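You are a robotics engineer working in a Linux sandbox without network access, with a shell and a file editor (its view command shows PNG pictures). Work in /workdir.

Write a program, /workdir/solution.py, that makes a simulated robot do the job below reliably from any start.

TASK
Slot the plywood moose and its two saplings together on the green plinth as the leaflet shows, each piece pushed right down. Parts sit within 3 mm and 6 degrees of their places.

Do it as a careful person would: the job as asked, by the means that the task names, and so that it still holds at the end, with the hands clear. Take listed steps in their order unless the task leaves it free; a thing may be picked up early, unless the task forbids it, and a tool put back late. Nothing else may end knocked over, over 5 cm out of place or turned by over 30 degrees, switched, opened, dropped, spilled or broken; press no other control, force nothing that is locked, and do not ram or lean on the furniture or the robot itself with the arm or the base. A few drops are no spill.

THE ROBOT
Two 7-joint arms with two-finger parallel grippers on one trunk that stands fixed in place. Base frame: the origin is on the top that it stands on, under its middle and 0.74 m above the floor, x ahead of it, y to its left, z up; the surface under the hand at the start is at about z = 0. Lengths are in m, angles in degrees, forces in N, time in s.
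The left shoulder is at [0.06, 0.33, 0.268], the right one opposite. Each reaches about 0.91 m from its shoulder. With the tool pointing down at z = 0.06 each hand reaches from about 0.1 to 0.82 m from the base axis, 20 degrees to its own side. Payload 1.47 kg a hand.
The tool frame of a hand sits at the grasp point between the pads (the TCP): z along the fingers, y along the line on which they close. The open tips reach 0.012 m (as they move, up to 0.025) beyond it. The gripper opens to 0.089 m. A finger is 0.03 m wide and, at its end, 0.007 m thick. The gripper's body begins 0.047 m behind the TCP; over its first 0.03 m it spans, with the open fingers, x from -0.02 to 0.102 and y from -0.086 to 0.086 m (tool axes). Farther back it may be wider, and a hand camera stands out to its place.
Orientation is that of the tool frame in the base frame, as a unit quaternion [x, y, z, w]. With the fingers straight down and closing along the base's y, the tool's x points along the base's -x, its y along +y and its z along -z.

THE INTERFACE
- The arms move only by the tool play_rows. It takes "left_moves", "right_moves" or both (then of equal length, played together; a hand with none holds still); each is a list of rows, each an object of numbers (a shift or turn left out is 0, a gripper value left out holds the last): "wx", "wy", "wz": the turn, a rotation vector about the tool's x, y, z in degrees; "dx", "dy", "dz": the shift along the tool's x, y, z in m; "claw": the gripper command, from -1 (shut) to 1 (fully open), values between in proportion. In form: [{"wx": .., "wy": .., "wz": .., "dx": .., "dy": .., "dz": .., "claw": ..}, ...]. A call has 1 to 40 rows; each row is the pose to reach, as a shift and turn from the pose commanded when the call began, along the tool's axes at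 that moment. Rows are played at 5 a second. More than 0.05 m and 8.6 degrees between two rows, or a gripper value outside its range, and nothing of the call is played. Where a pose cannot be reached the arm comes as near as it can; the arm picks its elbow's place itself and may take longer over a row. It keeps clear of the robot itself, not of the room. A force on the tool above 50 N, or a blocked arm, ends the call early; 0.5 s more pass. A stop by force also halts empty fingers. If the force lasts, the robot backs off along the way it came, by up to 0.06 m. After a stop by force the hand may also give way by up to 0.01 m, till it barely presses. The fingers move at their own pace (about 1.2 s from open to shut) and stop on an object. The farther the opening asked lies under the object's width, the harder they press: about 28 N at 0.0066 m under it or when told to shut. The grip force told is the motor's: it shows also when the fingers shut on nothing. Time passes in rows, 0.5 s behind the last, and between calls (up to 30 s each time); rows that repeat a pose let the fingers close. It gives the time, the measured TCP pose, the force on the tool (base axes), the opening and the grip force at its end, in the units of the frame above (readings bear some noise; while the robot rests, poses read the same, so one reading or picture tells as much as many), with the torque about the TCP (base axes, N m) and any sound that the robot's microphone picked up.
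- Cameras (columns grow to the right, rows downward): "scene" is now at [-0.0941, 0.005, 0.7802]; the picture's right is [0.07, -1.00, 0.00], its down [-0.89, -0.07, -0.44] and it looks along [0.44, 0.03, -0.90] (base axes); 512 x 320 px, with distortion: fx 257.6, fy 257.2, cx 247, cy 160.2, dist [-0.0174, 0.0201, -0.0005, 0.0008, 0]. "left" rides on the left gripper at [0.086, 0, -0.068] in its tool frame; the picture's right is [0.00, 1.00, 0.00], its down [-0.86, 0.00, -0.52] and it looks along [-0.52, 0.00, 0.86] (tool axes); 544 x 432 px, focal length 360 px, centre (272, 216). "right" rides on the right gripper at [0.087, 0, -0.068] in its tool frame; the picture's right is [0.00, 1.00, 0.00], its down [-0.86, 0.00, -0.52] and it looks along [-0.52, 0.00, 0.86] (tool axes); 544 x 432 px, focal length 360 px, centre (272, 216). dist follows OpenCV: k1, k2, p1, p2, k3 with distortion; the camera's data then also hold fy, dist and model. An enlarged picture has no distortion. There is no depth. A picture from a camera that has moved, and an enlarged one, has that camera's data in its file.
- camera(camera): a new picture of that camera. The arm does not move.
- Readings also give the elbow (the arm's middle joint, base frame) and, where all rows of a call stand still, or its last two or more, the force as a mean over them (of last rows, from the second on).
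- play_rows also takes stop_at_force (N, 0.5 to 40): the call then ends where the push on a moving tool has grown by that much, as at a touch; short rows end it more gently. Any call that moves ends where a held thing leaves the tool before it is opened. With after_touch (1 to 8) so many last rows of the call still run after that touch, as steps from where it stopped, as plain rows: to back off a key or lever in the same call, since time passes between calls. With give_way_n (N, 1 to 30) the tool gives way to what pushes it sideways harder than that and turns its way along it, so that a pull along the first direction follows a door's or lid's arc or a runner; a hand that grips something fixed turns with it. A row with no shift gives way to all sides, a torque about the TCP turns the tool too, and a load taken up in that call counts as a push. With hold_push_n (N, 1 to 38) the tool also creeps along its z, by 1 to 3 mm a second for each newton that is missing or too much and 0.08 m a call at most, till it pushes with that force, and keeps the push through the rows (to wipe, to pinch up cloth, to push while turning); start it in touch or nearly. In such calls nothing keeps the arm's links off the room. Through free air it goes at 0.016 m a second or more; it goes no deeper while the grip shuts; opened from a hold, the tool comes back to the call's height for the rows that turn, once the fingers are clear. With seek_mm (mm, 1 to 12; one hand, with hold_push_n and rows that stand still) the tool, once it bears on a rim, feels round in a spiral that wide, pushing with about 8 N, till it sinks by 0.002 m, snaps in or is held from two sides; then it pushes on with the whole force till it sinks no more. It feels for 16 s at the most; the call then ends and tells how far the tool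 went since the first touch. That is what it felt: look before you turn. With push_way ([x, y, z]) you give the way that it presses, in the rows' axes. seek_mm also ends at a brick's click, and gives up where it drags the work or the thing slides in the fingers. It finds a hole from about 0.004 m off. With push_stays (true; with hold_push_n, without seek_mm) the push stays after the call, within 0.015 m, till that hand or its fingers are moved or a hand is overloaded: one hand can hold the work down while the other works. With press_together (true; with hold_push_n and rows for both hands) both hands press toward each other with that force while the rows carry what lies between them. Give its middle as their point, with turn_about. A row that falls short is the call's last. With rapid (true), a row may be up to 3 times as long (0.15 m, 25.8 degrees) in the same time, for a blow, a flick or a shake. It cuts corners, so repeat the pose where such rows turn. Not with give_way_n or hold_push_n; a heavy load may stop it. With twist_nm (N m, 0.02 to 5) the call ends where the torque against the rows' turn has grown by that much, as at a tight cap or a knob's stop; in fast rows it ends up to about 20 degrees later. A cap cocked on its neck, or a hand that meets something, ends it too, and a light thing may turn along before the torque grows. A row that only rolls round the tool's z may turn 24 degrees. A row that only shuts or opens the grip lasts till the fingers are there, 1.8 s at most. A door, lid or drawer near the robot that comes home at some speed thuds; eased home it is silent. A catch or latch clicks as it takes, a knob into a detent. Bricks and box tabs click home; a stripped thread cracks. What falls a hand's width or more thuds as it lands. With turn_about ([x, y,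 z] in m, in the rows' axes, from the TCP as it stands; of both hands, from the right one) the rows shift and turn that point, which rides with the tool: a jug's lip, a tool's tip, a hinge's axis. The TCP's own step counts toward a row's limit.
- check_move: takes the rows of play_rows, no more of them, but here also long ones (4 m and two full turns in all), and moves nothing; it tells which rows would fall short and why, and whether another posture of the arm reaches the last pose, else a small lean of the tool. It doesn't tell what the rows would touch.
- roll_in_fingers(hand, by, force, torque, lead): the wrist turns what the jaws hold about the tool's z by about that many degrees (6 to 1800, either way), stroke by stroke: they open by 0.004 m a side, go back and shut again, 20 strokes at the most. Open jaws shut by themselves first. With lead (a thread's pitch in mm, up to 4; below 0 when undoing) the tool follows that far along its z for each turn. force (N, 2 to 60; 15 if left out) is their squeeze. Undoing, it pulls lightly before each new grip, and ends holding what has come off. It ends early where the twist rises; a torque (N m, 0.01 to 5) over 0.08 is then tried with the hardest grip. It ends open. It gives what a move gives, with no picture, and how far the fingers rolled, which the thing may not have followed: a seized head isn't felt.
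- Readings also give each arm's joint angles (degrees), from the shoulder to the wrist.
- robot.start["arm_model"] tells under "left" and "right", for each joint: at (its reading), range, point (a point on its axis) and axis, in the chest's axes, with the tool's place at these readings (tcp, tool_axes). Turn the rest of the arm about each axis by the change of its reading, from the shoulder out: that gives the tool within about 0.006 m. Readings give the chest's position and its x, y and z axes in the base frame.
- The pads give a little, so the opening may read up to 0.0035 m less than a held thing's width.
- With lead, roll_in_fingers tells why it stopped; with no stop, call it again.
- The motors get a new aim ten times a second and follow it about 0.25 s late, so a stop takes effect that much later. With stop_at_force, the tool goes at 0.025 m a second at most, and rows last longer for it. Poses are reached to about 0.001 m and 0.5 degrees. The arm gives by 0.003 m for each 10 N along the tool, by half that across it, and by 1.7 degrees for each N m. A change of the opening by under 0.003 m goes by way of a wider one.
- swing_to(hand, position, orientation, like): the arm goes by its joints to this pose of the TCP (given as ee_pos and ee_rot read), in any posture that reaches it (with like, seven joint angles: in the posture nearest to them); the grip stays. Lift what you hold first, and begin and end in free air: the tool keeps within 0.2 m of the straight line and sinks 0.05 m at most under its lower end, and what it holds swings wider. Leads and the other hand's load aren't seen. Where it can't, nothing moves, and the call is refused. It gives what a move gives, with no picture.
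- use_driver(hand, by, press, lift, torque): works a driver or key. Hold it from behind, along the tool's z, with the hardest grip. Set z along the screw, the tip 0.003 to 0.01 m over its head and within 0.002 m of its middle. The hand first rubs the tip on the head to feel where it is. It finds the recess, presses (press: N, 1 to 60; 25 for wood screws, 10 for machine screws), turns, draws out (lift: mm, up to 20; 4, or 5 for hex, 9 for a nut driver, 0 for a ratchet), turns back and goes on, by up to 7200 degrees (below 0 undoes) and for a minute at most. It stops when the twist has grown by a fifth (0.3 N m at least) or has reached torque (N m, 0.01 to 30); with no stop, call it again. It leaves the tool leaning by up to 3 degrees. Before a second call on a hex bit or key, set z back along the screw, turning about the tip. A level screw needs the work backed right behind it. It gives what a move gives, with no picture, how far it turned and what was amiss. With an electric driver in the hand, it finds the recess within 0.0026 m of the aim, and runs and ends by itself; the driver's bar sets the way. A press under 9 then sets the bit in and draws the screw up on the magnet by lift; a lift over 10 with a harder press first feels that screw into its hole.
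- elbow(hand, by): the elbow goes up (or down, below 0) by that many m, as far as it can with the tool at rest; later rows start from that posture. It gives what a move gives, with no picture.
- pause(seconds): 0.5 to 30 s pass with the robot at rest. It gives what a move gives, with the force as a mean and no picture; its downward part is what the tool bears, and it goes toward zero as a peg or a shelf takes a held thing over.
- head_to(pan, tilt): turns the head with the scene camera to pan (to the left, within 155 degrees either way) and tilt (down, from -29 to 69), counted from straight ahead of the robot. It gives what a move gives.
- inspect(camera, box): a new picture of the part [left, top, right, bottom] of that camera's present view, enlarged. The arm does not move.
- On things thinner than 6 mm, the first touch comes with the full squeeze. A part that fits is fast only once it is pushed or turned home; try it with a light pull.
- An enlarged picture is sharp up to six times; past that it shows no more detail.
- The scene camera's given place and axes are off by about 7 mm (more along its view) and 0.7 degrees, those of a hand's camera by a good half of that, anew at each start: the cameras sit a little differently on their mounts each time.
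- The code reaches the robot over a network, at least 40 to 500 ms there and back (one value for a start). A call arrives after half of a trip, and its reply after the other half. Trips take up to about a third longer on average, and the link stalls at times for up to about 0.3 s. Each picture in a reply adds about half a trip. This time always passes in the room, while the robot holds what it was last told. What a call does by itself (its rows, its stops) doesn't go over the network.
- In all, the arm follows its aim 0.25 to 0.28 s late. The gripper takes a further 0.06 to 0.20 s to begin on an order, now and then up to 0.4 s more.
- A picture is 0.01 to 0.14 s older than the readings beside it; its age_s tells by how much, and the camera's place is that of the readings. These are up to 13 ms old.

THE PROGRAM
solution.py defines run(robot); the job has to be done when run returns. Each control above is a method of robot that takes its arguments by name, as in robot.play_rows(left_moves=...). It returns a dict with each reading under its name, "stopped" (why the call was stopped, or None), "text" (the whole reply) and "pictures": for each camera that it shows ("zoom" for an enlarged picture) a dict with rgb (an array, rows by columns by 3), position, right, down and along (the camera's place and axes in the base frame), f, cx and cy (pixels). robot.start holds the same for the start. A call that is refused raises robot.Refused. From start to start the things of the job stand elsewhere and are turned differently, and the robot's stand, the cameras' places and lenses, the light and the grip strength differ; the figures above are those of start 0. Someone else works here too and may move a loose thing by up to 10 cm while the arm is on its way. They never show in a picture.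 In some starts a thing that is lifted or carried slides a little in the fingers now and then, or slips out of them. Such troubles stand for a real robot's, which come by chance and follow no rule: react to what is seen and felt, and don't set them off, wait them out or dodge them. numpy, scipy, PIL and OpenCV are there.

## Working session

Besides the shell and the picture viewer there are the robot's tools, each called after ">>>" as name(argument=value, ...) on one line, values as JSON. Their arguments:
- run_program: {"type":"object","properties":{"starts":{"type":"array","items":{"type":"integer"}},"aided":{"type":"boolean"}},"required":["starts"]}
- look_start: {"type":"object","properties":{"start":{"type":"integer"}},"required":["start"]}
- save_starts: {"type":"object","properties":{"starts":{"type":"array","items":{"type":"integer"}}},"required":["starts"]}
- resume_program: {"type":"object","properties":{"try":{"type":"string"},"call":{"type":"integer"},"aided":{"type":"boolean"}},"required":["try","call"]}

Start 0 reads:
t: 0.0
left_ee_pos: [0.4284, 0.1752, 0.2868]
left_ee_rot: [0.0, 1.0, 0.0, 0.0]
left_contact_force: [-0.2, 0.3, -0.4]
left_ft_torque: [0.01, 0.02, 0.01]
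left_finger_gap: 0.089
left_finger_force: 0.0
left_joint angles: [39.2, -15.7, -14.5, 123.0, -4.1, 72.3, -153.6]
left_elbow: [0.0492, 0.363, 0.5659]
right_ee_pos: [0.3768, -0.1063, 0.3]
right_ee_rot: [0.0, 1.0, 0.0, 0.0]
right_contact_force: [-0.3, -0.3, 0.4]
right_ft_torque: [0.0, -0.03, -0.01]
right_finger_gap: 0.0887
right_finger_force: 0.0
right_joint angles: [54.7, -18.6, -16.8, 123.0, -5.5, 74.9, -139.8]
right_elbow: [0.0436, -0.3759, 0.5618]
chest position: [-0.0, -0.0, 0.2681]
chest axes: [[1.0, 0.0, 0.0], [0.0, 1.0, 0.0], [0.0, 0.0, 1.0]]
head pan, tilt: [4.3, 63.6]
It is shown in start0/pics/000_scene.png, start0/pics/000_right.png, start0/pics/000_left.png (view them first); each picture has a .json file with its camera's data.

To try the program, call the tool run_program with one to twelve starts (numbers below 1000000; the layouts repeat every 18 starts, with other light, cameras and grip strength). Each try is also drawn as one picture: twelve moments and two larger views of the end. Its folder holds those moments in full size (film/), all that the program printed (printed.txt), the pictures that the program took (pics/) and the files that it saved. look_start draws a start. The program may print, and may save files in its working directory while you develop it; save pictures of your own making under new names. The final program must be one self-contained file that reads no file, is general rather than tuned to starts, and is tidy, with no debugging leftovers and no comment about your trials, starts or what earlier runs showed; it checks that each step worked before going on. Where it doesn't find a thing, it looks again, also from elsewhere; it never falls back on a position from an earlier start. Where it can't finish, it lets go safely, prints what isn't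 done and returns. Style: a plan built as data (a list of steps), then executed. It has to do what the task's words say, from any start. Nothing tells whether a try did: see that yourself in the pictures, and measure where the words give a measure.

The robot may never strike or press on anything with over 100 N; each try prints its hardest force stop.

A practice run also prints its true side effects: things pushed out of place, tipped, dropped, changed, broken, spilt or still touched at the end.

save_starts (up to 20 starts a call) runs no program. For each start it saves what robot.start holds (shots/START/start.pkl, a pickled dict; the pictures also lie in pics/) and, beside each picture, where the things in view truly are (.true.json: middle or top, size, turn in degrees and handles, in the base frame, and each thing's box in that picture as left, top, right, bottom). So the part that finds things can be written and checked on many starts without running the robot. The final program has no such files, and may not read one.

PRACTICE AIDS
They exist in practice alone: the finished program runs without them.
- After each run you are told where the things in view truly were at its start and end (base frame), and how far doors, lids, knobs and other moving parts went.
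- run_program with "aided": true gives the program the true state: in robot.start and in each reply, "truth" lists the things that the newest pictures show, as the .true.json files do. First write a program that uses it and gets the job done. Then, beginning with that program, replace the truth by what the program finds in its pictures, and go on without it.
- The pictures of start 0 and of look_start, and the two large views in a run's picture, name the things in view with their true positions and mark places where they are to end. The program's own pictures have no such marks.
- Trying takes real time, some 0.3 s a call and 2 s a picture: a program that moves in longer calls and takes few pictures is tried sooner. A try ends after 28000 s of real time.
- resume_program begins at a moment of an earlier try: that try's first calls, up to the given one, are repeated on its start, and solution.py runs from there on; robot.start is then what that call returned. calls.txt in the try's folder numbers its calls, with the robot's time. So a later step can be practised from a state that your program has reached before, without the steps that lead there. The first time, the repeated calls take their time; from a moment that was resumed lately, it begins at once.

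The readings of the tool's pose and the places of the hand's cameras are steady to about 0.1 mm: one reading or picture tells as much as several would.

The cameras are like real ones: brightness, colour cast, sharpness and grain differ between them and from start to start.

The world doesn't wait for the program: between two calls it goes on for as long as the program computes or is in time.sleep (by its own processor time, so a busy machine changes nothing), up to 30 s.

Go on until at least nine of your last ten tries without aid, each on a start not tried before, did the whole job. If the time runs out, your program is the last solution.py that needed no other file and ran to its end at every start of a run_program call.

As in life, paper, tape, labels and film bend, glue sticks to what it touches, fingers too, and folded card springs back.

```bash
cd /workdir; ls -laR . | head -50; cat start0/pics/*.json; nproc; free -g; python3 -c "import numpy, scipy, cv2, PIL; print(numpy.__version__, scipy.__version__, cv2.__version__, PIL.__version__)"
```

```text
.:
total 16
drwxr-xr-x  4 agent agent 4096 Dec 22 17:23 .
drwxr-xr-x 22 root  root  4096 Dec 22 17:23 ..
drwxr-xr-x  2 agent agent 4096 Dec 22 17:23 pics
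drwxr-xr-x  3 agent agent 4096 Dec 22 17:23 start0

./pics:
total 8
drwxr-xr-x 2 agent agent 4096 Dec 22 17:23 .
drwxr-xr-x 4 agent agent 4096 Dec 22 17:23 ..

./start0:
total 12
drwxr-xr-x 3 agent agent 4096 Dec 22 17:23 .
drwxr-xr-x 4 agent agent 4096 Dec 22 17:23 ..
drwxr-xr-x 2 agent agent 4096 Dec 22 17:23 pics

./start0/pics:
total 856
drwxr-xr-x 2 agent agent   4096 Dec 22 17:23 .
drwxr-xr-x 3 agent agent   4096 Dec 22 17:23 ..
-rw-r--r-- 1 agent agent    194 Jan  1  1970 000_left.json
-rw-r--r-- 1 agent agent 285361 Jan  1  1970 000_left.png
-rw-r--r-- 1 agent agent    196 Jan  1  1970 000_right.json
-rw-r--r-- 1 agent agent 323866 Jan  1  1970 000_right.png
-rw-r--r-- 1 agent agent    276 Jan  1  1970 000_scene.json
-rw-r--r-- 1 agent agent 238644 Jan  1  1970 000_scene.png
{"position": [0.3417, 0.1753, 0.3543], "right": [-0.0003, 1.0, 0.001], "down": [0.8561, -0.0002, 0.5168], "along": [0.5168, 0.001, -0.8561], "f": 360.5, "cx": 272.0, "cy": 216.0, "age_s": 0.013}{"position": [0.2906, -0.1068, 0.3677], "right": [-0.0002, 1.0, 0.001], "down": [0.8559, -0.0004, 0.5171], "along": [0.5171, 0.0009, -0.8559], "f": 360.5, "cx": 272.0, "cy": 216.0, "age_s": 0.036}{"position": [-0.0941, 0.005, 0.7802], "right": [0.075, -0.9972, 0.0], "down": [-0.8931, -0.0671, -0.4448], "along": [0.4436, 0.0333, -0.8956], "f": 257.6, "cx": 247.0, "cy": 160.2, "fy": 257.2, "dist": [-0.0174, 0.0201, -0.0005, 0.0008, 0], "model": "radial", "age_s": 0.026}2
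               total        used        free      shared  buff/cache   available
Mem:               3           0           3           0           0           3
Swap:              0           0           0
2.3.5 1.16.1 4.12.0 12.3.0
```

View /workdir/start0/pics/000_scene.png

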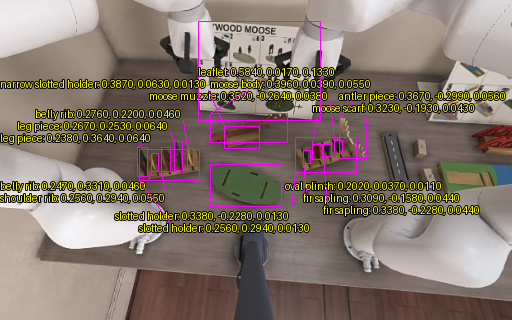

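View /workdir/start0/pics/000_right.png

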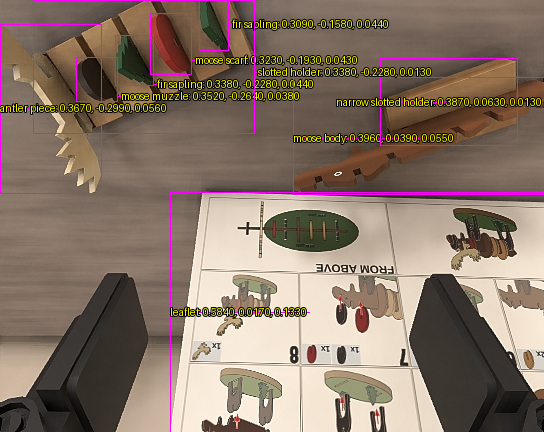

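View /workdir/start0/pics/000_left.png

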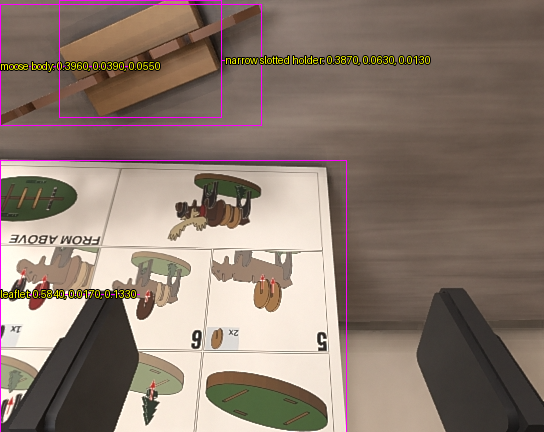

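>>> save_starts(starts=[0,1,2,3,4,5,6,7,8,9,10,11,12,13,14,15,16,17])

```text
shots/0: start.pkl, pics/000_scene.true.json, pics/000_right.true.json, pics/000_left.true.json
shots/1: start.pkl, pics/000_scene.true.json, pics/000_right.true.json, pics/000_left.true.json
shots/2: start.pkl, pics/000_scene.true.json, pics/000_right.true.json, pics/000_left.true.json
shots/3: start.pkl, pics/000_scene.true.json, pics/000_right.true.json, pics/000_left.true.json
shots/4: start.pkl, pics/000_scene.true.json, pics/000_right.true.json, pics/000_left.true.json
shots/5: start.pkl, pics/000_scene.true.json, pics/000_right.true.json, pics/000_left.true.json
shots/6: start.pkl, pics/000_scene.true.json, pics/000_right.true.json, pics/000_left.true.json
shots/7: start.pkl, pics/000_scene.true.json, pics/000_right.true.json, pics/000_left.true.json
shots/8: start.pkl, pics/000_scene.true.json, pics/000_right.true.json, pics/000_left.true.json
shots/9: start.pkl, pics/000_scene.true.json, pics/000_right.true.json, pics/000_left.true.json
shots/10: start.pkl, pics/000_scene.true.json, pics/000_right.true.json, pics/000_left.true.json
shots/11: start.pkl, pics/000_scene.true.json, pics/000_right.true.json, pics/000_left.true.json
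shots/12: start.pkl, pics/000_scene.true.json, pics/000_right.true.json, pics/000_left.true.json
shots/13: start.pkl, pics/000_scene.true.json, pics/000_right.true.json, pics/000_left.true.json
shots/14: start.pkl, pics/000_scene.true.json, pics/000_right.true.json, pics/000_left.true.json
shots/15: start.pkl, pics/000_scene.true.json, pics/000_right.true.json, pics/000_left.true.json
shots/16: start.pkl, pics/000_scene.true.json, pics/000_right.true.json, pics/000_left.true.json
shots/17: start.pkl, pics/000_scene.true.json, pics/000_right.true.json, pics/000_left.true.json
```

```bash
cd /workdir; ls -R shots | head -40; cat shots/0/pics/*scene*.true.json
```

```text
shots:
0
1
10
11
12
13
14
15
16
17
2
3
4
5
6
7
8
9

shots/0:
pics
start.pkl

shots/0/pics:
000_left.json
000_left.png
000_left.true.json
000_right.json
000_right.png
000_right.true.json
000_scene.json
000_scene.png
000_scene.true.json

shots/1:
pics
start.pkl

shots/1/pics:
{"time_s": 0.0, "things": [{"name": "oval plinth", "centre": [0.202, 0.037, 0.011], "size": [0.236, 0.116, 0.022], "yaw": 75.0, "tilt": 0, "foot_top_z": [0.0, 0.022], "box": [210, 164, 281, 206]}, {"name": "leg piece", "centre": [0.238, 0.364, 0.064], "size": [0.006, 0.058, 0.104], "yaw": -75.0, "tilt": 5, "foot_top_z": [0.012, 0.116], "box": [137, 147, 147, 176]}, {"name": "leg piece", "centre": [0.267, 0.253, 0.064], "size": [0.006, 0.058, 0.104], "yaw": -75.0, "tilt": 5, "foot_top_z": [0.012, 0.116], "box": [174, 141, 182, 170]}, {"name": "belly rib", "centre": [0.247, 0.331, 0.046], "size": [0.006, 0.054, 0.068], "yaw": -75.0, "tilt": 0, "foot_top_z": [0.012, 0.08], "box": [151, 153, 158, 171]}, {"name": "belly rib", "centre": [0.276, 0.22, 0.046], "size": [0.006, 0.054, 0.068], "yaw": -75.0, "tilt": 0, "foot_top_z": [0.012, 0.08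], "box": [187, 147, 193, 165]}, {"name": "shoulder rib", "centre": [0.256, 0.294, 0.055], "size": [0.006, 0.072, 0.086], "yaw": -75.0, "tilt": 0, "foot_top_z": [0.012, 0.098], "box": [161, 147, 170, 171]}, {"name": "moose scarf", "centre": [0.323, -0.193, 0.043], "size": [0.006, 0.046, 0.062], "yaw": -68.0, "tilt": 0, "foot_top_z": [0.012, 0.074], "box": [312, 144, 322, 159]}, {"name": "antler piece", "centre": [0.367, -0.299, 0.056], "size": [0.006, 0.156, 0.088], "yaw": -68.0, "tilt": 0, "foot_top_z": [0.012, 0.1], "box": [339, 117, 366, 158]}, {"name": "moose muzzle", "centre": [0.352, -0.264, 0.038], "size": [0.006, 0.036, 0.052], "yaw": -68.0, "tilt": 0, "foot_top_z": [0.012, 0.064], "box": [334, 140, 342, 153]}, {"name": "fir sapling", "centre": [0.309, -0.158, 0.044], "size": [0.006, 0.042, 0.063], "yaw": -68.0, "tilt": 0, "foot_top_z": [0.012, 0.075], "box": [303, 150, 310, 163]}, {"name": "fir sapling", "centre": [0.338, -0.228, 0.044], "size": [0.006, 0.042, 0.063], "yaw": -68.0, "tilt": 0, "foot_top_z": [0.012, 0.075], "box": [323, 144, 331, 156]}, {"name": "moose body", "centre": [0.396, 0.039, 0.055], "size": [0.271, 0.006, 0.086], "yaw": -70.0, "tilt": 0, "foot_top_z": [0.012, 0.098], "box": [210, 113, 287, 142]}, {"name": "leaflet", "centre": [0.584, 0.017, 0.133], "size": [0.42, 0.193, 0.265], "yaw": -92.0, "tilt": 0, "foot_top_z": [0.0, 0.265], "box": [198, 21, 320, 120]}, {"name": "narrow slotted holder", "centre": [0.387, 0.063, 0.013], "size": [0.116, 0.06, 0.026], "yaw": -70.0, "tilt": 0, "foot_top_z": [0.0, 0.026], "box": [224, 126, 259, 148]}, {"name": "slotted holder", "centre": [0.338, -0.228, 0.013], "size": [0.19, 0.074, 0.026], "yaw": -68.0, "tilt": 0, "foot_top_z": [0.0, 0.026], "box": [295, 137, 356, 172]}, {"name": "slotted holder", "centre":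 [0.256, 0.294, 0.013], "size": [0.19, 0.074, 0.026], "yaw": -75.0, "tilt": 0, "foot_top_z": [0.0, 0.026], "box": [139, 149, 199, 180]}]}
```

```bash
cd /workdir; python3 -c "
import json,pickle
import numpy as np
for s in range(18):
    d=json.load(open(f'shots/{s}/pics/000_scene.true.json'))
    print('---',s)
    for t in d['things']:
        print('  ',t['name'],t['centre'],t['size'],t['yaw'],t['tilt'],[k for k in t if k not in ('name','centre','size','yaw','tilt','foot_top_z','box')])
" | head -150; python3 -c "
import pickle
d=pickle.load(open('/workdir/shots/0/start.pkl','rb'))
for k,v in d.items():
    if k=='pictures':
        for c,p in v.items(): print(c,{a:(b.shape if a=='rgb' else b) for a,b in p.items()})
    else: print(k,repr(v))
"
```

```text
--- 0
   oval plinth [0.202, 0.037, 0.011] [0.236, 0.116, 0.022] 75.0 0 []
   leg piece [0.238, 0.364, 0.064] [0.006, 0.058, 0.104] -75.0 5 []
   leg piece [0.267, 0.253, 0.064] [0.006, 0.058, 0.104] -75.0 5 []
   belly rib [0.247, 0.331, 0.046] [0.006, 0.054, 0.068] -75.0 0 []
   belly rib [0.276, 0.22, 0.046] [0.006, 0.054, 0.068] -75.0 0 []
   shoulder rib [0.256, 0.294, 0.055] [0.006, 0.072, 0.086] -75.0 0 []
   moose scarf [0.323, -0.193, 0.043] [0.006, 0.046, 0.062] -68.0 0 []
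   antler piece [0.367, -0.299, 0.056] [0.006, 0.156, 0.088] -68.0 0 []
   moose muzzle [0.352, -0.264, 0.038] [0.006, 0.036, 0.052] -68.0 0 []
   fir sapling [0.309, -0.158, 0.044] [0.006, 0.042, 0.063] -68.0 0 []
   fir sapling [0.338, -0.228, 0.044] [0.006, 0.042, 0.063] -68.0 0 []
   moose body [0.396, 0.039, 0.055] [0.271, 0.006, 0.086] -70.0 0 []
   leaflet [0.584, 0.017, 0.133] [0.42, 0.193, 0.265] -92.0 0 []
   narrow slotted holder [0.387, 0.063, 0.013] [0.116, 0.06, 0.026] -70.0 0 []
   slotted holder [0.338, -0.228, 0.013] [0.19, 0.074, 0.026] -68.0 0 []
   slotted holder [0.256, 0.294, 0.013] [0.19, 0.074, 0.026] -75.0 0 []
--- 1
   oval plinth [0.267, 0.065, 0.011] [0.236, 0.116, 0.022] 88.0 0 []
   leg piece [0.197, 0.415, 0.064] [0.006, 0.058, 0.104] -71.0 5 []
   leg piece [0.234, 0.307, 0.064] [0.006, 0.058, 0.104] -71.0 5 []
   belly rib [0.208, 0.383, 0.046] [0.006, 0.054, 0.068] -71.0 0 []
   belly rib [0.244, 0.275, 0.046] [0.006, 0.054, 0.068] -71.0 0 []
   shoulder rib [0.22, 0.347, 0.055] [0.006, 0.072, 0.086] -71.0 0 []
   moose scarf [0.381, -0.147, 0.043] [0.006, 0.046, 0.062] -83.0 0 []
   antler piece [0.394, -0.26, 0.056] [0.006, 0.156, 0.088] -83.0 0 []
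   moose muzzle [0.39, -0.222, 0.038] [0.006, 0.036, 0.052] -83.0 0 []
   fir sapling [0.377, -0.109, 0.044] [0.006, 0.042, 0.063] -83.0 0 []
   fir sapling [0.386, -0.185, 0.044] [0.006, 0.042, 0.063] -83.0 0 []
   moose body [0.402, 0.169, 0.055] [0.271, 0.006, 0.086] -108.0 0 []
   slotted holder [0.386, -0.185, 0.013] [0.19, 0.074, 0.026] -83.0 0 []
   leaflet [0.61, 0.031, 0.133] [0.42, 0.193, 0.265] -88.0 0 []
   narrow slotted holder [0.41, 0.194, 0.013] [0.116, 0.06, 0.026] -108.0 0 []
   slotted holder [0.22, 0.347, 0.013] [0.19, 0.074, 0.026] -71.0 0 []
--- 2
   oval plinth [0.178, 0.182, 0.011] [0.236, 0.116, 0.022] -171.0 0 []
   leg piece [0.277, 0.54, 0.064] [0.006, 0.058, 0.104] -109.0 5 []
   leg piece [0.241, 0.432, 0.064] [0.006, 0.058, 0.104] -109.0 5 []
   belly rib [0.267, 0.508, 0.046] [0.006, 0.054, 0.068] -109.0 0 []
   belly rib [0.23, 0.4, 0.046] [0.006, 0.054, 0.068] -109.0 0 []
   shoulder rib [0.254, 0.472, 0.055] [0.006, 0.072, 0.086] -109.0 0 []
   moose scarf [0.34, -0.08, 0.043] [0.006, 0.046, 0.062] -108.0 0 []
   antler piece [0.304, -0.188, 0.056] [0.006, 0.156, 0.088] -108.0 0 []
   moose muzzle [0.316, -0.152, 0.038] [0.006, 0.036, 0.052] -108.0 0 []
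   fir sapling [0.351, -0.043, 0.044] [0.006, 0.042, 0.063] -108.0 0 []
   fir sapling [0.328, -0.116, 0.044] [0.006, 0.042, 0.063] -108.0 0 []
   moose body [0.388, 0.214, 0.055] [0.271, 0.006, 0.086] -68.0 0 []
   leaflet [0.584, 0.193, 0.133] [0.42, 0.193, 0.265] -94.0 0 []
   slotted holder [0.328, -0.116, 0.013] [0.19, 0.074, 0.026] -108.0 0 []
   narrow slotted holder [0.378, 0.238, 0.013] [0.116, 0.06, 0.026] -68.0 0 []
   slotted holder [0.254, 0.472, 0.013] [0.19, 0.074, 0.026] -109.0 0 []
--- 3
   oval plinth [0.227, -0.009, 0.011] [0.236, 0.116, 0.022] 49.0 0 []
   leg piece [0.199, 0.222, 0.064] [0.006, 0.058, 0.104] -100.0 5 []
   belly rib [0.212, 0.301, 0.046] [0.006, 0.054, 0.068] -100.0 0 []
   belly rib [0.193, 0.189, 0.046] [0.006, 0.054, 0.068] -100.0 0 []
   shoulder rib [0.206, 0.263, 0.055] [0.006, 0.072, 0.086] -100.0 0 []
   moose scarf [0.311, -0.248, 0.043] [0.006, 0.046, 0.062] -99.0 0 []
   antler piece [0.293, -0.36, 0.056] [0.006, 0.156, 0.088] -99.0 0 []
   moose muzzle [0.299, -0.323, 0.038] [0.006, 0.036, 0.052] -99.0 0 []
   fir sapling [0.317, -0.21, 0.044] [0.006, 0.042, 0.063] -99.0 0 []
   fir sapling [0.305, -0.285, 0.044] [0.006, 0.042, 0.063] -99.0 0 []
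   moose body [0.427, -0.102, 0.055] [0.271, 0.006, 0.086] -78.0 0 []
   slotted holder [0.305, -0.285, 0.013] [0.19, 0.074, 0.026] -99.0 0 []
   narrow slotted holder [0.421, -0.076, 0.013] [0.116, 0.06, 0.026] -78.0 0 []
   leaflet [0.576, -0.062, 0.133] [0.42, 0.193, 0.265] -90.0 0 []
   slotted holder [0.206, 0.263, 0.013] [0.19, 0.074, 0.026] -100.0 0 []
   road deck [0.34, -0.515, 0.007] [0.206, 0.058, 0.014] 2.0 0 []
--- 4
   oval plinth [0.147, -0.115, 0.011] [0.236, 0.116, 0.022] 85.0 0 []
   leg piece [0.289, 0.189, 0.064] [0.006, 0.058, 0.104] -79.0 5 []
   leg piece [0.31, 0.077, 0.064] [0.006, 0.058, 0.104] -79.0 5 []
   belly rib [0.295, 0.156, 0.046] [0.006, 0.054, 0.068] -79.0 0 []
   belly rib [0.317, 0.044, 0.046] [0.006, 0.054, 0.068] -79.0 0 []
   shoulder rib [0.302, 0.119, 0.055] [0.006, 0.072, 0.086] -79.0 0 []
   moose scarf [0.336, -0.352, 0.043] [0.006, 0.046, 0.062] -102.0 0 []
   antler piece [0.313, -0.464, 0.056] [0.006, 0.156, 0.088] -102.0 0 []
   moose muzzle [0.321, -0.427, 0.038] [0.006, 0.036, 0.052] -102.0 0 []
   fir sapling [0.344, -0.315, 0.044] [0.006, 0.042, 0.063] -102.0 0 []
   fir sapling [0.329, -0.39, 0.044] [0.006, 0.042, 0.063] -102.0 0 []
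   moose body [0.342, -0.134, 0.055] [0.271, 0.006, 0.086] -106.0 0 []
   leaflet [0.541, -0.193, 0.133] [0.42, 0.193, 0.265] -85.0 0 []
   slotted holder [0.329, -0.39, 0.013] [0.19, 0.074, 0.026] -102.0 0 []
   narrow slotted holder [0.349, -0.109, 0.013] [0.116, 0.06, 0.026] -106.0 0 []
   road deck [0.29, -0.615, 0.007] [0.206, 0.058, 0.014] 2.0 0 []
--- 5
   oval plinth [0.27, -0.008, 0.011] [0.236, 0.116, 0.022] -68.0 0 []
   leg piece [0.26, 0.349, 0.064] [0.006, 0.058, 0.104] -120.0 5 []
   leg piece [0.203, 0.25, 0.064] [0.006, 0.058, 0.104] -120.0 5 []
   belly rib [0.243, 0.319, 0.046] [0.006, 0.054, 0.068] -120.0 0 []
   belly rib [0.186, 0.22, 0.046] [0.006, 0.054, 0.068] -120.0 0 []
   shoulder rib [0.224, 0.286, 0.055] [0.006, 0.072, 0.086] -120.0 0 []
   moose scarf [0.254, -0.287, 0.043] [0.006, 0.046, 0.062] -65.0 0 []
   antler piece [0.302, -0.39, 0.056] [0.006, 0.156, 0.088] -65.0 0 []
   moose muzzle [0.286, -0.356, 0.038] [0.006, 0.036, 0.052] -65.0 0 []
   fir sapling [0.238, -0.252, 0.044] [0.006, 0.042, 0.063] -65.0 0 []
   fir sapling [0.27, -0.321, 0.044] [0.006, 0.042, 0.063] -65.0 0 []
   moose body [0.418, -0.024, 0.055] [0.271, 0.006, 0.086] -92.0 0 []
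   narrow slotted holder [0.419, 0.003, 0.013] [0.116, 0.06, 0.026] -92.0 0 []
   leaflet [0.585, -0.04, 0.133] [0.42, 0.193, 0.265] -90.0 0 []
   slotted holder [0.27, -0.321, 0.013] [0.19, 0.074, 0.026] -65.0 0 []
   road deck [0.34, -0.515, 0.007] [0.206, 0.058, 0.014] 2.0 0 []
--- 6
   oval plinth [0.204, 0.091, 0.011] [0.236, 0.116, 0.022] -167.0 0 []
   leg piece [0.276, 0.387, 0.064] [0.006, 0.058, 0.104] -127.0 5 []
   leg piece [0.208, 0.296, 0.064] [0.006, 0.058, 0.104] -127.0 5 []
   belly rib [0.256, 0.36, 0.046] [0.006, 0.054, 0.068] -127.0 0 []
   belly rib [0.187, 0.269, 0.046] [0.006, 0.054, 0.068] -127.0 0 []
   shoulder rib [0.233, 0.33, 0.055] [0.006, 0.072, 0.086] -127.0 0 []
   moose scarf [0.27, -0.142, 0.043] [0.006, 0.046, 0.062] -129.0 0 []
   antler piece [0.199, -0.231, 0.056] [0.006, 0.156, 0.088] -129.0 0 []
   moose muzzle [0.223, -0.201, 0.038] [0.006, 0.036, 0.052] -129.0 0 []
   fir sapling [0.294, -0.112, 0.044] [0.006, 0.042, 0.063] -129.0 0 []
   fir sapling [0.247, -0.172, 0.044] [0.006, 0.042, 0.063] -129.0 0 []
   moose body [0.422, 0.066, 0.055] [0.271, 0.006, 0.086] -105.0 0 []
   leaflet [0.589, 0.148, 0.133] [0.42, 0.193, 0.265] -91.0 0 []
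   narrow slotted holder [0.429, 0.091, 0.013] [0.116, 0.06, 0.026] -105.0 0 []
   slotted holder [0.233, 0.33, 0.013] [0.19, 0.074, 0.026] -127.0 0 []
   slotted holder [0.247, -0.172, 0.013] [0.19, 0.074, 0.026] -129.0 0 []
--- 7
   oval plinth [0.245, 0.27, 0.011] [0.236, 0.116, 0.022] -70.0 0 []
   leg piece [0.244, 0.597, 0.064] [0.006, 0.058, 0.104] -128.0 5 []
   leg piece [0.174, 0.508, 0.064] [0.006, 0.058, 0.104] -128.0 5 []
   belly rib [0.223, 0.571, 0.046] [0.006, 0.054, 0.068] -128.0 0 []
   belly rib [0.153, 0.481, 0.046] [0.006, 0.054, 0.068] -128.0 0 []
   shoulder rib [0.2, 0.541, 0.055] [0.006, 0.072, 0.086] -128.0 0 []
   moose scarf [0.367, 0.046, 0.043] [0.006, 0.046, 0.062] -70.0 0 []
   antler piece [0.406, -0.061, 0.056] [0.006, 0.156, 0.088] -70.0 0 []
   moose muzzle [0.393, -0.026, 0.038] [0.006, 0.036, 0.052] -70.0 0 []
   fir sapling [0.354, 0.082, 0.044] [0.006, 0.042, 0.063] -70.0 0 []
   fir sapling [0.38, 0.01, 0.044] [0.006, 0.042, 0.063] -70.0 0 []
   moose body [0.393, 0.262, 0.055] [0.271, 0.006, 0.086] -102.0 0 []
   slotted holder [0.38, 0.01, 0.013] [0.19, 0.074, 0.026] -70.0 0 []
   slotted holder [0.2, 0.541, 0.013] [0.19, 0.074, 0.026] -128.0 0 []
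   leaflet [0.586, 0.307, 0.133] [0.42, 0.193, 0.265] -91.0 0 []
   road deck [0.34, -0.215, 0.007] [0.206, 0.058, 0.014] 2.0 0 []
--- 8
   oval plinth [0.29, 0.011, 0.011] [0.236, 0.116, 0.022] -94.0 0 []
   leg piece [0.317, 0.329, 0.064] [0.006, 0.058, 0.104] -82.0 5 []
   leg piece [0.333, 0.216, 0.064] [0.006, 0.058, 0.104] -82.0 5 []
   belly rib [0.322, 0.295, 0.046] [0.006, 0.054, 0.068] -82.0 0 []
   belly rib [0.338, 0.182, 0.046] [0.006, 0.054, 0.068] -82.0 0 []
   shoulder rib [0.327, 0.257, 0.055] [0.006, 0.072, 0.086] -82.0 0 []
   moose scarf [0.277, -0.249, 0.043] [0.006, 0.046, 0.062] -94.0 0 []
   antler piece [0.27, -0.363, 0.056] [0.006, 0.156, 0.088] -94.0 0 []
   moose muzzle [0.272, -0.325, 0.038] [0.006, 0.036, 0.052] -94.0 0 []
   fir sapling [0.279, -0.211, 0.044] [0.006, 0.042, 0.063] -94.0 0 []
   fir sapling [0.275, -0.287, 0.044] [0.006, 0.042, 0.063] -94.0 0 []
   moose body [0.421, 0.059, 0.055] [0.271, 0.006, 0.086] -90.0 0 []
   narrow slotted holder [0.421, 0.085, 0.013] [0.116, 0.06, 0.026] -90.0 0 []
stopped None
text 't: 0.0\nleft_ee_pos: [0.4284, 0.1752, 0.2868]\nleft_ee_rot: [0.0, 1.0, 0.0, 0.0]\nleft_contact_force: [-0.2, 0.3, -0.4]\nleft_ft_torque: [0.01, 0.02, 0.01]\nleft_finger_gap: 0.089\nleft_finger_force: 0.0\nleft_joint angles: [39.2, -15.7, -14.5, 123.0, -4.1, 72.3, -153.6]\nleft_elbow: [0.0492, 0.363, 0.5659]\nright_ee_pos: [0.3768, -0.1063, 0.3]\nright_ee_rot: [0.0, 1.0, 0.0, 0.0]\nright_contact_force: [-0.3, -0.3, 0.4]\nright_ft_torque: [0.0, -0.03, -0.01]\nright_finger_gap: 0.0887\nright_finger_force: 0.0\nright_joint angles: [54.7, -18.6, -16.8, 123.0, -5.5, 74.9, -139.8]\nright_elbow: [0.0436, -0.3759, 0.5618]\nchest position: [-0.0, -0.0, 0.2681]\nchest axes: [[1.0, 0.0, 0.0], [0.0, 1.0, 0.0], [0.0, 0.0, 1.0]]\nhead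 pan, tilt: [4.3, 63.6]'
t 0.0
left_ee_pos [0.4284, 0.1752, 0.2868]
left_ee_rot [0.0, 1.0, 0.0, 0.0]
left_contact_force [-0.2, 0.3, -0.4]
left_ft_torque [0.01, 0.02, 0.01]
left_finger_gap 0.089
left_finger_force 0.0
left_joint angles [39.2, -15.7, -14.5, 123.0, -4.1, 72.3, -153.6]
left_elbow [0.0492, 0.363, 0.5659]
right_ee_pos [0.3768, -0.1063, 0.3]
right_ee_rot [0.0, 1.0, 0.0, 0.0]
right_contact_force [-0.3, -0.3, 0.4]
right_ft_torque [0.0, -0.03, -0.01]
right_finger_gap 0.0887
right_finger_force 0.0
right_joint angles [54.7, -18.6, -16.8, 123.0, -5.5, 74.9, -139.8]
right_elbow [0.0436, -0.3759, 0.5618]
chest position [-0.0, -0.0, 0.2681]
chest axes [[1.0, 0.0, 0.0], [0.0, 1.0, 0.0], [0.0, 0.0, 1.0]]
head pan, tilt [4.3, 63.6]
scene {'position': array([-0.0941,  0.005 ,  0.7802]), 'right': array([ 0.075 , -0.9972,  0.    ]), 'down': array([-0.8931, -0.0671, -0.4448]), 'along': array([ 0.4436,  0.0333, -0.8956]), 'f': 257.6, 'cx': 247.0, 'cy': 160.2, 'fy': 257.2, 'dist': array([-0.0174,  0.0201, -0.0005,  0.0008,  0.    ]), 'model': 'radial', 'age_s': 0.026, 'rgb': (320, 512, 3)}
right {'position': array([ 0.2906, -0.1068,  0.3677]), 'right': array([-2.e-04,  1.e+00,  1.e-03]), 'down': array([ 8.559e-01, -4.000e-04,  5.171e-01]), 'along': array([ 0.5171,  0.0009, -0.8559]), 'f': 360.5, 'cx': 272.0, 'cy': 216.0, 'age_s': 0.036, 'rgb': (432, 544, 3)}
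left {'position': array([0.3417, 0.1753, 0.3543]), 'right': array([-3.e-04,  1.e+00,  1.e-03]), 'down': array([ 8.561e-01, -2.000e-04,  5.168e-01]), 'along': array([ 0.5168,  0.001 , -0.8561]), 'f': 360.5, 'cx': 272.0, 'cy': 216.0, 'age_s': 0.013, 'rgb': (432, 544, 3)}
arm_model {'left': {'at': [39.2, -15.74, -14.54, 122.96, -4.1, 72.34, -153.58], 'range': [[-175.0, 175.0], [-116.0, 118.0], [-175.0, 175.0], [-3.0, 181.0], [-175.0, 175.0], [-95.0, 178.0], [-175.0, 175.0]], 'point': [[0.06, 0.33, 0.0], [0.06, 0.33, 0.0], [-0.0016, 0.3802, 0.2821], [0.0446, 0.3595, 0.2958], [0.3604, 0.2088, 0.2656], [0.3604, 0.2088, 0.2656], [0.4284, 0.175, 0.1686]], 'axis': [[0.0, 0.0, -1.0], [0.632, 0.775, 0.0], [0.2102, -0.1714, -0.9625], [0.4245, 0.9029, -0.0681], [-0.8533, 0.424, 0.3033], [0.445, 0.8955, 0.0], [0.0, 0.0, 1.0]], 'slides': [False, False, False, False, False, False, False], 'tcp': [0.4284, 0.175, 0.0188], 'tool_axes': [[-1.0, 0.0, 0.0], [0.0, 1.0, 0.0], [0.0, 0.0, -1.0]]}, 'right': {'at': [54.68, -18.56, -16.78, 123.03, -5.46, 74.86, -139.84], 'range': [[-175.0, 175.0], [-116.0, 118.0], [-175.0, 175.0], [-3.0, 181.0], [-175.0, 175.0], [-95.0, 178.0], [-175.0, 175.0]], 'point': [[0.06, -0.33, 0.0], [0.06, -0.33, 0.0], [0.0061, -0.4061, 0.2778], [0.046, -0.376, 0.2938], [0.3188, -0.1554, 0.2788], [0.3188, -0.1554, 0.2788], [0.3769, -0.1064, 0.1818]], 'axis': [[0.0, 0.0, 1.0], [-0.8159, 0.5781, 0.0], [-0.1841, -0.2598, 0.948], [-0.623, 0.7768, 0.0919], [0.7377, 0.6226, -0.2612], [-0.645, 0.7642, 0.0], [0.0, 0.0, -1.0]], 'slides': [False, False, False, False, False, False, False], 'tcp': [0.3769, -0.1064, 0.032], 'tool_axes': [[-1.0, 0.0, 0.0], [0.0, 1.0, 0.0], [0.0, 0.0, -1.0]]}}
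```

```bash
cd /workdir; mkdir -p tmp; python3 -c "
from PIL import Image
W=Image.new('RGB',(512*3,320*3))
for s in range(9):
    W.paste(Image.open(f'shots/{s}/pics/000_scene.png'),((s%3)*512,(s//3)*320))
W.save('tmp/m0.png')
W=Image.new('RGB',(512*3,320*3))
for s in range(9):
    W.paste(Image.open(f'shots/{s+9}/pics/000_scene.png'),((s%3)*512,(s//3)*320))
W.save('tmp/m1.png')
"
```

```text
(no output)
```

View /workdir/tmp/m0.png

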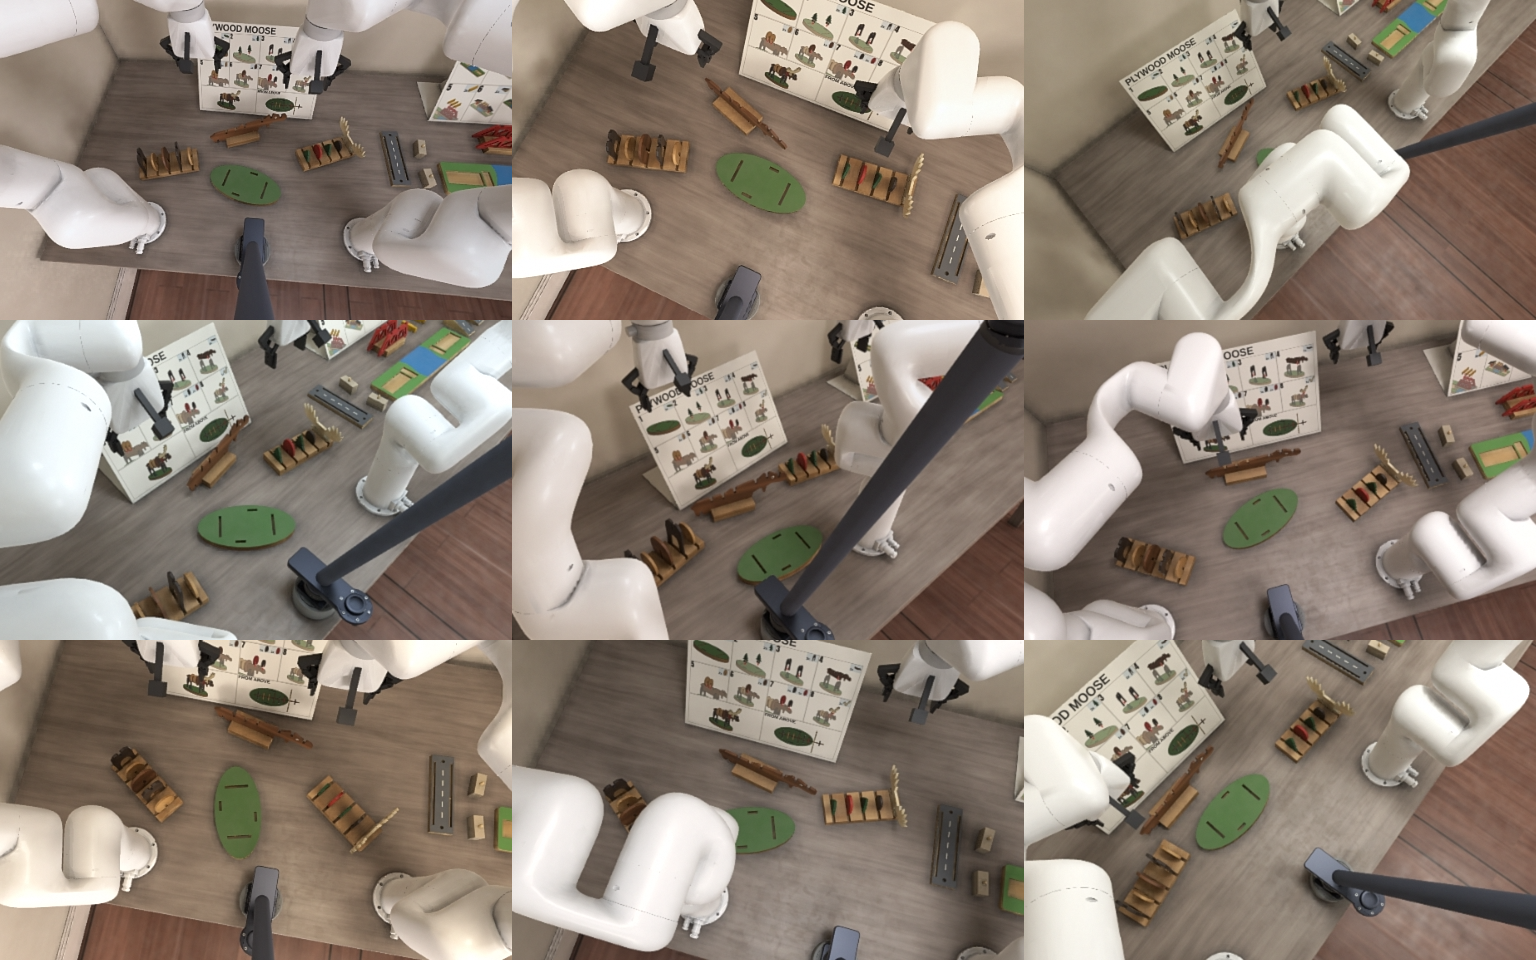

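View /workdir/tmp/m1.png

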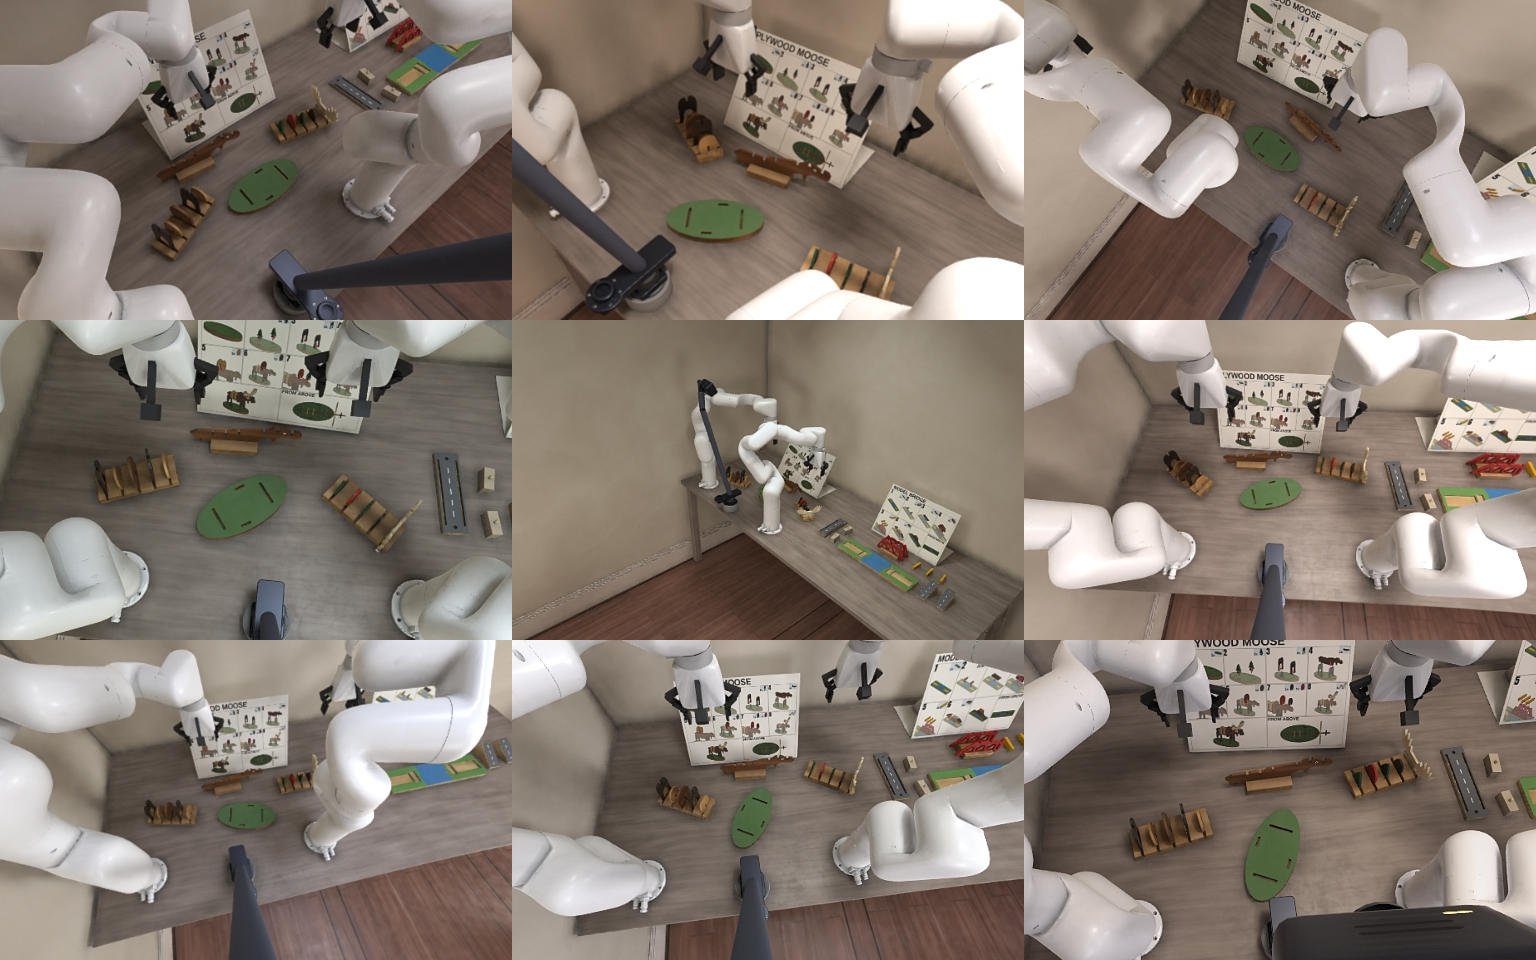

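```bash
cd /workdir; python3 -c "
import json,pickle
import numpy as np
for s in range(18):
    th={}
    for c in ['scene','left','right']:
        d=json.load(open(f'shots/{s}/pics/000_{c}.true.json'))
        for t in d['things']:
            th[(t['name'],tuple(t['centre']))]=t
    p=pickle.load(open(f'shots/{s}/start.pkl','rb'))
    o=[]
    for (n,c),t in th.items():
        if n in ('oval plinth','moose body','slotted holder','leaflet','narrow slotted holder') or n not in ('leg piece','belly rib','shoulder rib','moose scarf','antler piece','moose muzzle','fir sapling'):
            o.append(f\"{n[:8]} {c[0]:.3f},{c[1]:.3f},{t['yaw']:.0f}\")
    print(s,' | '.join(sorted(o)))
    print('    ',p['left_ee_pos'],p['right_ee_pos'],p['left_ee_rot'],p['chest position'],np.round(p['pictures']['scene']['position'],2),p['head pan, tilt'],p['pictures']['scene']['f'],p['pictures']['left']['f'],p['pictures']['right']['f'], p['pictures']['left']['rgb'].shape, p['arm_model']['left']['point'][0],p['arm_model']['right']['point'][0], 'dist' in p['pictures']['left'])
"
```

```text
0 leaflet 0.584,0.017,-92 | moose bo 0.396,0.039,-70 | narrow s 0.387,0.063,-70 | oval pli 0.202,0.037,75 | slotted  0.256,0.294,-75 | slotted  0.338,-0.228,-68
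     [0.4284, 0.1752, 0.2868] [0.3768, -0.1063, 0.3] [0.0, 1.0, 0.0, 0.0] [-0.0, -0.0, 0.2681] [-0.09  0.    0.78] [4.3, 63.6] 257.6 360.5 360.5 (432, 544, 3) [0.06, 0.33, 0.0] [0.06, -0.33, 0.0] False
1 leaflet 0.610,0.031,-88 | moose bo 0.402,0.169,-108 | narrow s 0.410,0.194,-108 | oval pli 0.267,0.065,88 | slotted  0.220,0.347,-71 | slotted  0.386,-0.185,-83Traceback (most recent call last):
  File "<string>", line 16, in <module>
    print('    ',p['left_ee_pos'],p['right_ee_pos'],p['left_ee_rot'],p['chest position'],np.round(p['pictures']['scene']['position'],2),p['head pan, tilt'],p['pictures']['scene']['f'],p['pictures']['left']['f'],p['pictures']['right']['f'], p['pictures']['left']['rgb'].shape, p['arm_model']['left']['point'][0],p['arm_model']['right']['point'][0], 'dist' in p['pictures']['left'])
                                                                                                                                        ~^^^^^^^^^^^^^^^^^^
KeyError: 'head pan, tilt'
```

>>> look_start(start=12)

```text
t: 0.0
left_ee_pos: [0.3338, 0.2049, 0.3527]
left_ee_rot: [0.0, 1.0, 0.0, 0.0]
left_contact_force: [0.4, -0.3, 0.5]
left_ft_torque: [0.01, -0.01, -0.02]
left_finger_gap: 0.0889
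left_finger_force: 0.1
left_joint angles: [57.3, -37.9, -22.0, 126.7, -13.3, 89.2, -140.2]
left_elbow: [-0.0003, 0.461, 0.5269]
right_ee_pos: [0.3781, -0.1015, 0.3382]
right_ee_rot: [0.0, 1.0, 0.0, 0.0]
right_contact_force: [0.3, -0.2, 0.0]
right_ft_torque: [-0.01, 0.03, -0.02]
right_finger_gap: 0.0888
right_finger_force: 0.0
right_joint angles: [49.6, -17.3, -11.7, 116.1, -3.5, 80.9, -141.1]
right_elbow: [0.0419, -0.3663, 0.5647]
chest position: [-0.0001, -0.0001, 0.268]
chest axes: [[1.0, 0.0, 0.0], [0.0, 1.0, 0.0], [0.0, 0.0, 1.0]]
pictures: runs/002_start12/pics/000_scene.png, runs/002_start12/pics/000_right.png, runs/002_start12/pics/000_left.png
```

```bash
cd /workdir; python3 -c "
import json,pickle
import numpy as np
for s in range(18):
    th={}
    for c in ['scene','left','right']:
        d=json.load(open(f'shots/{s}/pics/000_{c}.true.json'))
        for t in d['things']:
            th[(t['name'],tuple(t['centre']))]=t
    p=pickle.load(open(f'shots/{s}/start.pkl','rb'))
    o=[]
    for (n,c),t in th.items():
        if n in ('oval plinth','moose body','slotted holder','leaflet','road deck'):
            o.append(f\"{n[:5]} {c[0]:.3f},{c[1]:.3f},{t['yaw']:.0f}\")
    print(s,' | '.join(sorted(o)))
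    print('    ',p['left_ee_pos'],p['right_ee_pos'],np.round(p['pictures']['scene']['position'],2),p.get('head pan, tilt'),p['pictures']['scene']['f'],p['pictures']['left']['f'],p['pictures']['right']['f'], p['arm_model']['left']['point'][0],p['arm_model']['right']['point'][0], 'dist' in p['pictures']['left'])
"
```

```text
0 leafl 0.584,0.017,-92 | moose 0.396,0.039,-70 | oval  0.202,0.037,75 | slott 0.256,0.294,-75 | slott 0.338,-0.228,-68
     [0.4284, 0.1752, 0.2868] [0.3768, -0.1063, 0.3] [-0.09  0.    0.78] [4.3, 63.6] 257.6 360.5 360.5 [0.06, 0.33, 0.0] [0.06, -0.33, 0.0] False
1 leafl 0.610,0.031,-88 | moose 0.402,0.169,-108 | oval  0.267,0.065,88 | slott 0.220,0.347,-71 | slott 0.386,-0.185,-83
     [0.3749, 0.2715, 0.3526] [0.4467, -0.1207, 0.2681] [ 0.1  -0.01  1.05] None 427.9 360.5 360.5 [0.06, 0.33, 0.0] [0.06, -0.33, 0.0] False
2 leafl 0.584,0.193,-94 | moose 0.388,0.214,-68 | oval  0.178,0.182,-171 | slott 0.254,0.472,-109 | slott 0.328,-0.116,-108
     [0.066, 0.6237, 0.3527] [0.4622, 0.024, 0.3116] [-0.02  0.46  1.04] None 315.3 360.5 360.5 [0.06, 0.33, 0.0] [0.06, -0.33, 0.0] False
3 leafl 0.576,-0.062,-90 | moose 0.427,-0.102,-78 | oval  0.227,-0.009,49 | road  0.340,-0.515,2 | slott 0.206,0.263,-100 | slott 0.305,-0.285,-99
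     [0.3711, 0.125, 0.3307] [0.3742, -0.2719, 0.3051] [-0.13  0.34  0.88] None 412.2 360.5 360.5 [0.06, 0.33, 0.0] [0.06, -0.33, 0.0] False
4 leafl 0.541,-0.193,-85 | moose 0.342,-0.134,-106 | oval  0.147,-0.115,85 | road  0.290,-0.615,2 | slott 0.329,-0.390,-102
     [0.4617, -0.0319, 0.328] [0.3596, -0.5104, 0.3267] [-0.25  0.26  0.81] None 393.5 360.5 360.5 [0.06, 0.33, 0.0] [0.06, -0.33, 0.0] False
5 leafl 0.585,-0.040,-90 | moose 0.418,-0.024,-92 | oval  0.270,-0.008,-68 | road  0.340,-0.515,2 | slott 0.270,-0.321,-65
     [0.3888, 0.0472, 0.288] [0.5542, -0.3207, 0.2602] [-0.02  0.04  1.03] None 384.3 360.5 360.5 [0.06, 0.33, 0.0] [0.06, -0.33, 0.0] False
6 leafl 0.589,0.148,-91 | moose 0.422,0.066,-105 | oval  0.204,0.091,-167 | slott 0.233,0.330,-127 | slott 0.247,-0.172,-129
     [0.3973, 0.2373, 0.3161] [0.3857, -0.0671, 0.3481] [0.01 0.04 0.99] None 396.1 360.5 360.5 [0.06, 0.33, 0.0] [0.06, -0.33, 0.0] False
7 leafl 0.586,0.307,-91 | moose 0.393,0.262,-102 | oval  0.245,0.270,-70 | road  0.340,-0.215,2 | slott 0.200,0.541,-128 | slott 0.380,0.010,-70
     [0.0679, 0.7305, 0.275] [0.5311, 0.0017, 0.2871] [-0.02  0.18  1.05] None 428.1 360.5 360.5 [0.06, 0.33, 0.0] [0.06, -0.33, 0.0] False
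8 leafl 0.581,0.029,-94 | moose 0.421,0.059,-90 | oval  0.290,0.011,-94 | slott 0.275,-0.287,-94 | slott 0.327,0.257,-82
     [0.4313, 0.1681, 0.2431] [0.4248, -0.1837, 0.2465] [0.07 0.16 0.98] None 397.3 360.5 360.5 [0.06, 0.33, 0.0] [0.06, -0.33, 0.0] False
9 leafl 0.607,-0.180,-91 | moose 0.446,-0.036,-97 | oval  0.266,-0.129,-91 | slott 0.315,0.109,-69 | slott 0.364,-0.368,-103
     [0.4605, -0.0464, 0.2462] [0.3505, -0.4311, 0.3312] [-0.08  0.2   0.85] None 333.3 360.5 360.5 [0.06, 0.33, 0.0] [0.06, -0.33, 0.0] False
10 leafl 0.604,0.050,-89 | moose 0.438,-0.013,-75 | oval  0.219,0.015,128 | slott 0.289,-0.310,-79 | slott 0.403,0.262,-112
     [0.3815, 0.0882, 0.296] [0.3888, -0.2513, 0.3257] [-0.18 -0.44  0.81] None 405.2 360.5 360.5 [0.06, 0.33, 0.0] [0.06, -0.33, 0.0] False
11 leafl 0.589,0.304,-84 | moose 0.395,0.103,-100 | oval  0.253,0.181,-92 | slott 0.182,-0.082,-87 | slott 0.264,0.484,-76
     [0.0663, 0.6236, 0.3517] [0.3897, 0.0379, 0.3268] [0.03 0.03 1.04] None 292.5 360.5 360.5 [0.06, 0.33, 0.0] [0.06, -0.33, 0.0] False
12 leafl 0.590,0.007,-94 | moose 0.424,0.088,-89 | oval  0.254,0.077,-54 | slott 0.268,-0.207,-129 | slott 0.300,0.338,-70
     [0.3338, 0.2049, 0.3527] [0.3781, -0.1015, 0.3382] [-0.07  0.03  0.97] None 428.1 360.5 360.5 [0.06, 0.33, 0.0] [0.06, -0.33, 0.0] False
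13 leafl 0.601,-0.072,-91 | moose 0.437,-0.089,-100 | oval  0.272,-0.045,-117 | road  0.340,-0.565,2 | slott 0.217,0.217,-65 | slott 0.324,-0.342,-117
     [0.3864, 0.0643, 0.3398] [0.418, -0.3323, 0.2659] [-1.31 -1.88  1.55] None 428.1 360.5 360.5 [0.06, 0.33, 0.0] [0.06, -0.33, 0.0] False
14 leafl 0.582,0.034,-92 | moose 0.416,0.080,-90 | oval  0.280,0.023,-74 | slott 0.340,0.344,-124 | slott 0.395,-0.248,-102
     [0.3496, 0.1759, 0.3472] [0.4311, -0.1682, 0.2432] [-0.09  0.    0.78] [2.6, 60.6] 231.7 360.5 360.5 [0.06, 0.33, 0.0] [0.06, -0.33, 0.0] False
15 leafl 0.528,-0.105,-92 | moose 0.371,-0.039,-87 | oval  0.210,-0.065,-104 | road  0.290,-0.565,2 | slott 0.320,-0.331,-89
     [0.4611, 0.041, 0.2217] [0.4485, -0.4579, 0.2762] [-0.09 -0.01  0.78] [-12.1, 62.9] 200.4 360.5 360.5 [0.06, 0.33, 0.0] [0.06, -0.33, 0.0] False
16 leafl 0.572,-0.021,-91 | moose 0.421,-0.061,-92 | oval  0.231,-0.025,-29 | slott 0.318,0.203,-115 | slott 0.355,-0.333,-121
     [0.3864, 0.064, 0.3359] [0.4874, -0.342, 0.2742] [-0.09 -0.01  0.78] [-6.4, 62.8] 240.9 360.5 360.5 [0.06, 0.33, 0.0] [0.06, -0.33, 0.0] False
17 leafl 0.589,-0.023,-94 | moose 0.399,-0.034,-88 | oval  0.198,0.002,-24 | slott 0.275,0.242,-78 | slott 0.379,-0.306,-77
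     [0.4369, 0.1526, 0.2565] [0.3927, -0.2449, 0.2978] [-0.12  0.06  1.01] None 428.1 360.5 360.5 [0.06, 0.33, 0.0] [0.06, -0.33, 0.0] False
```

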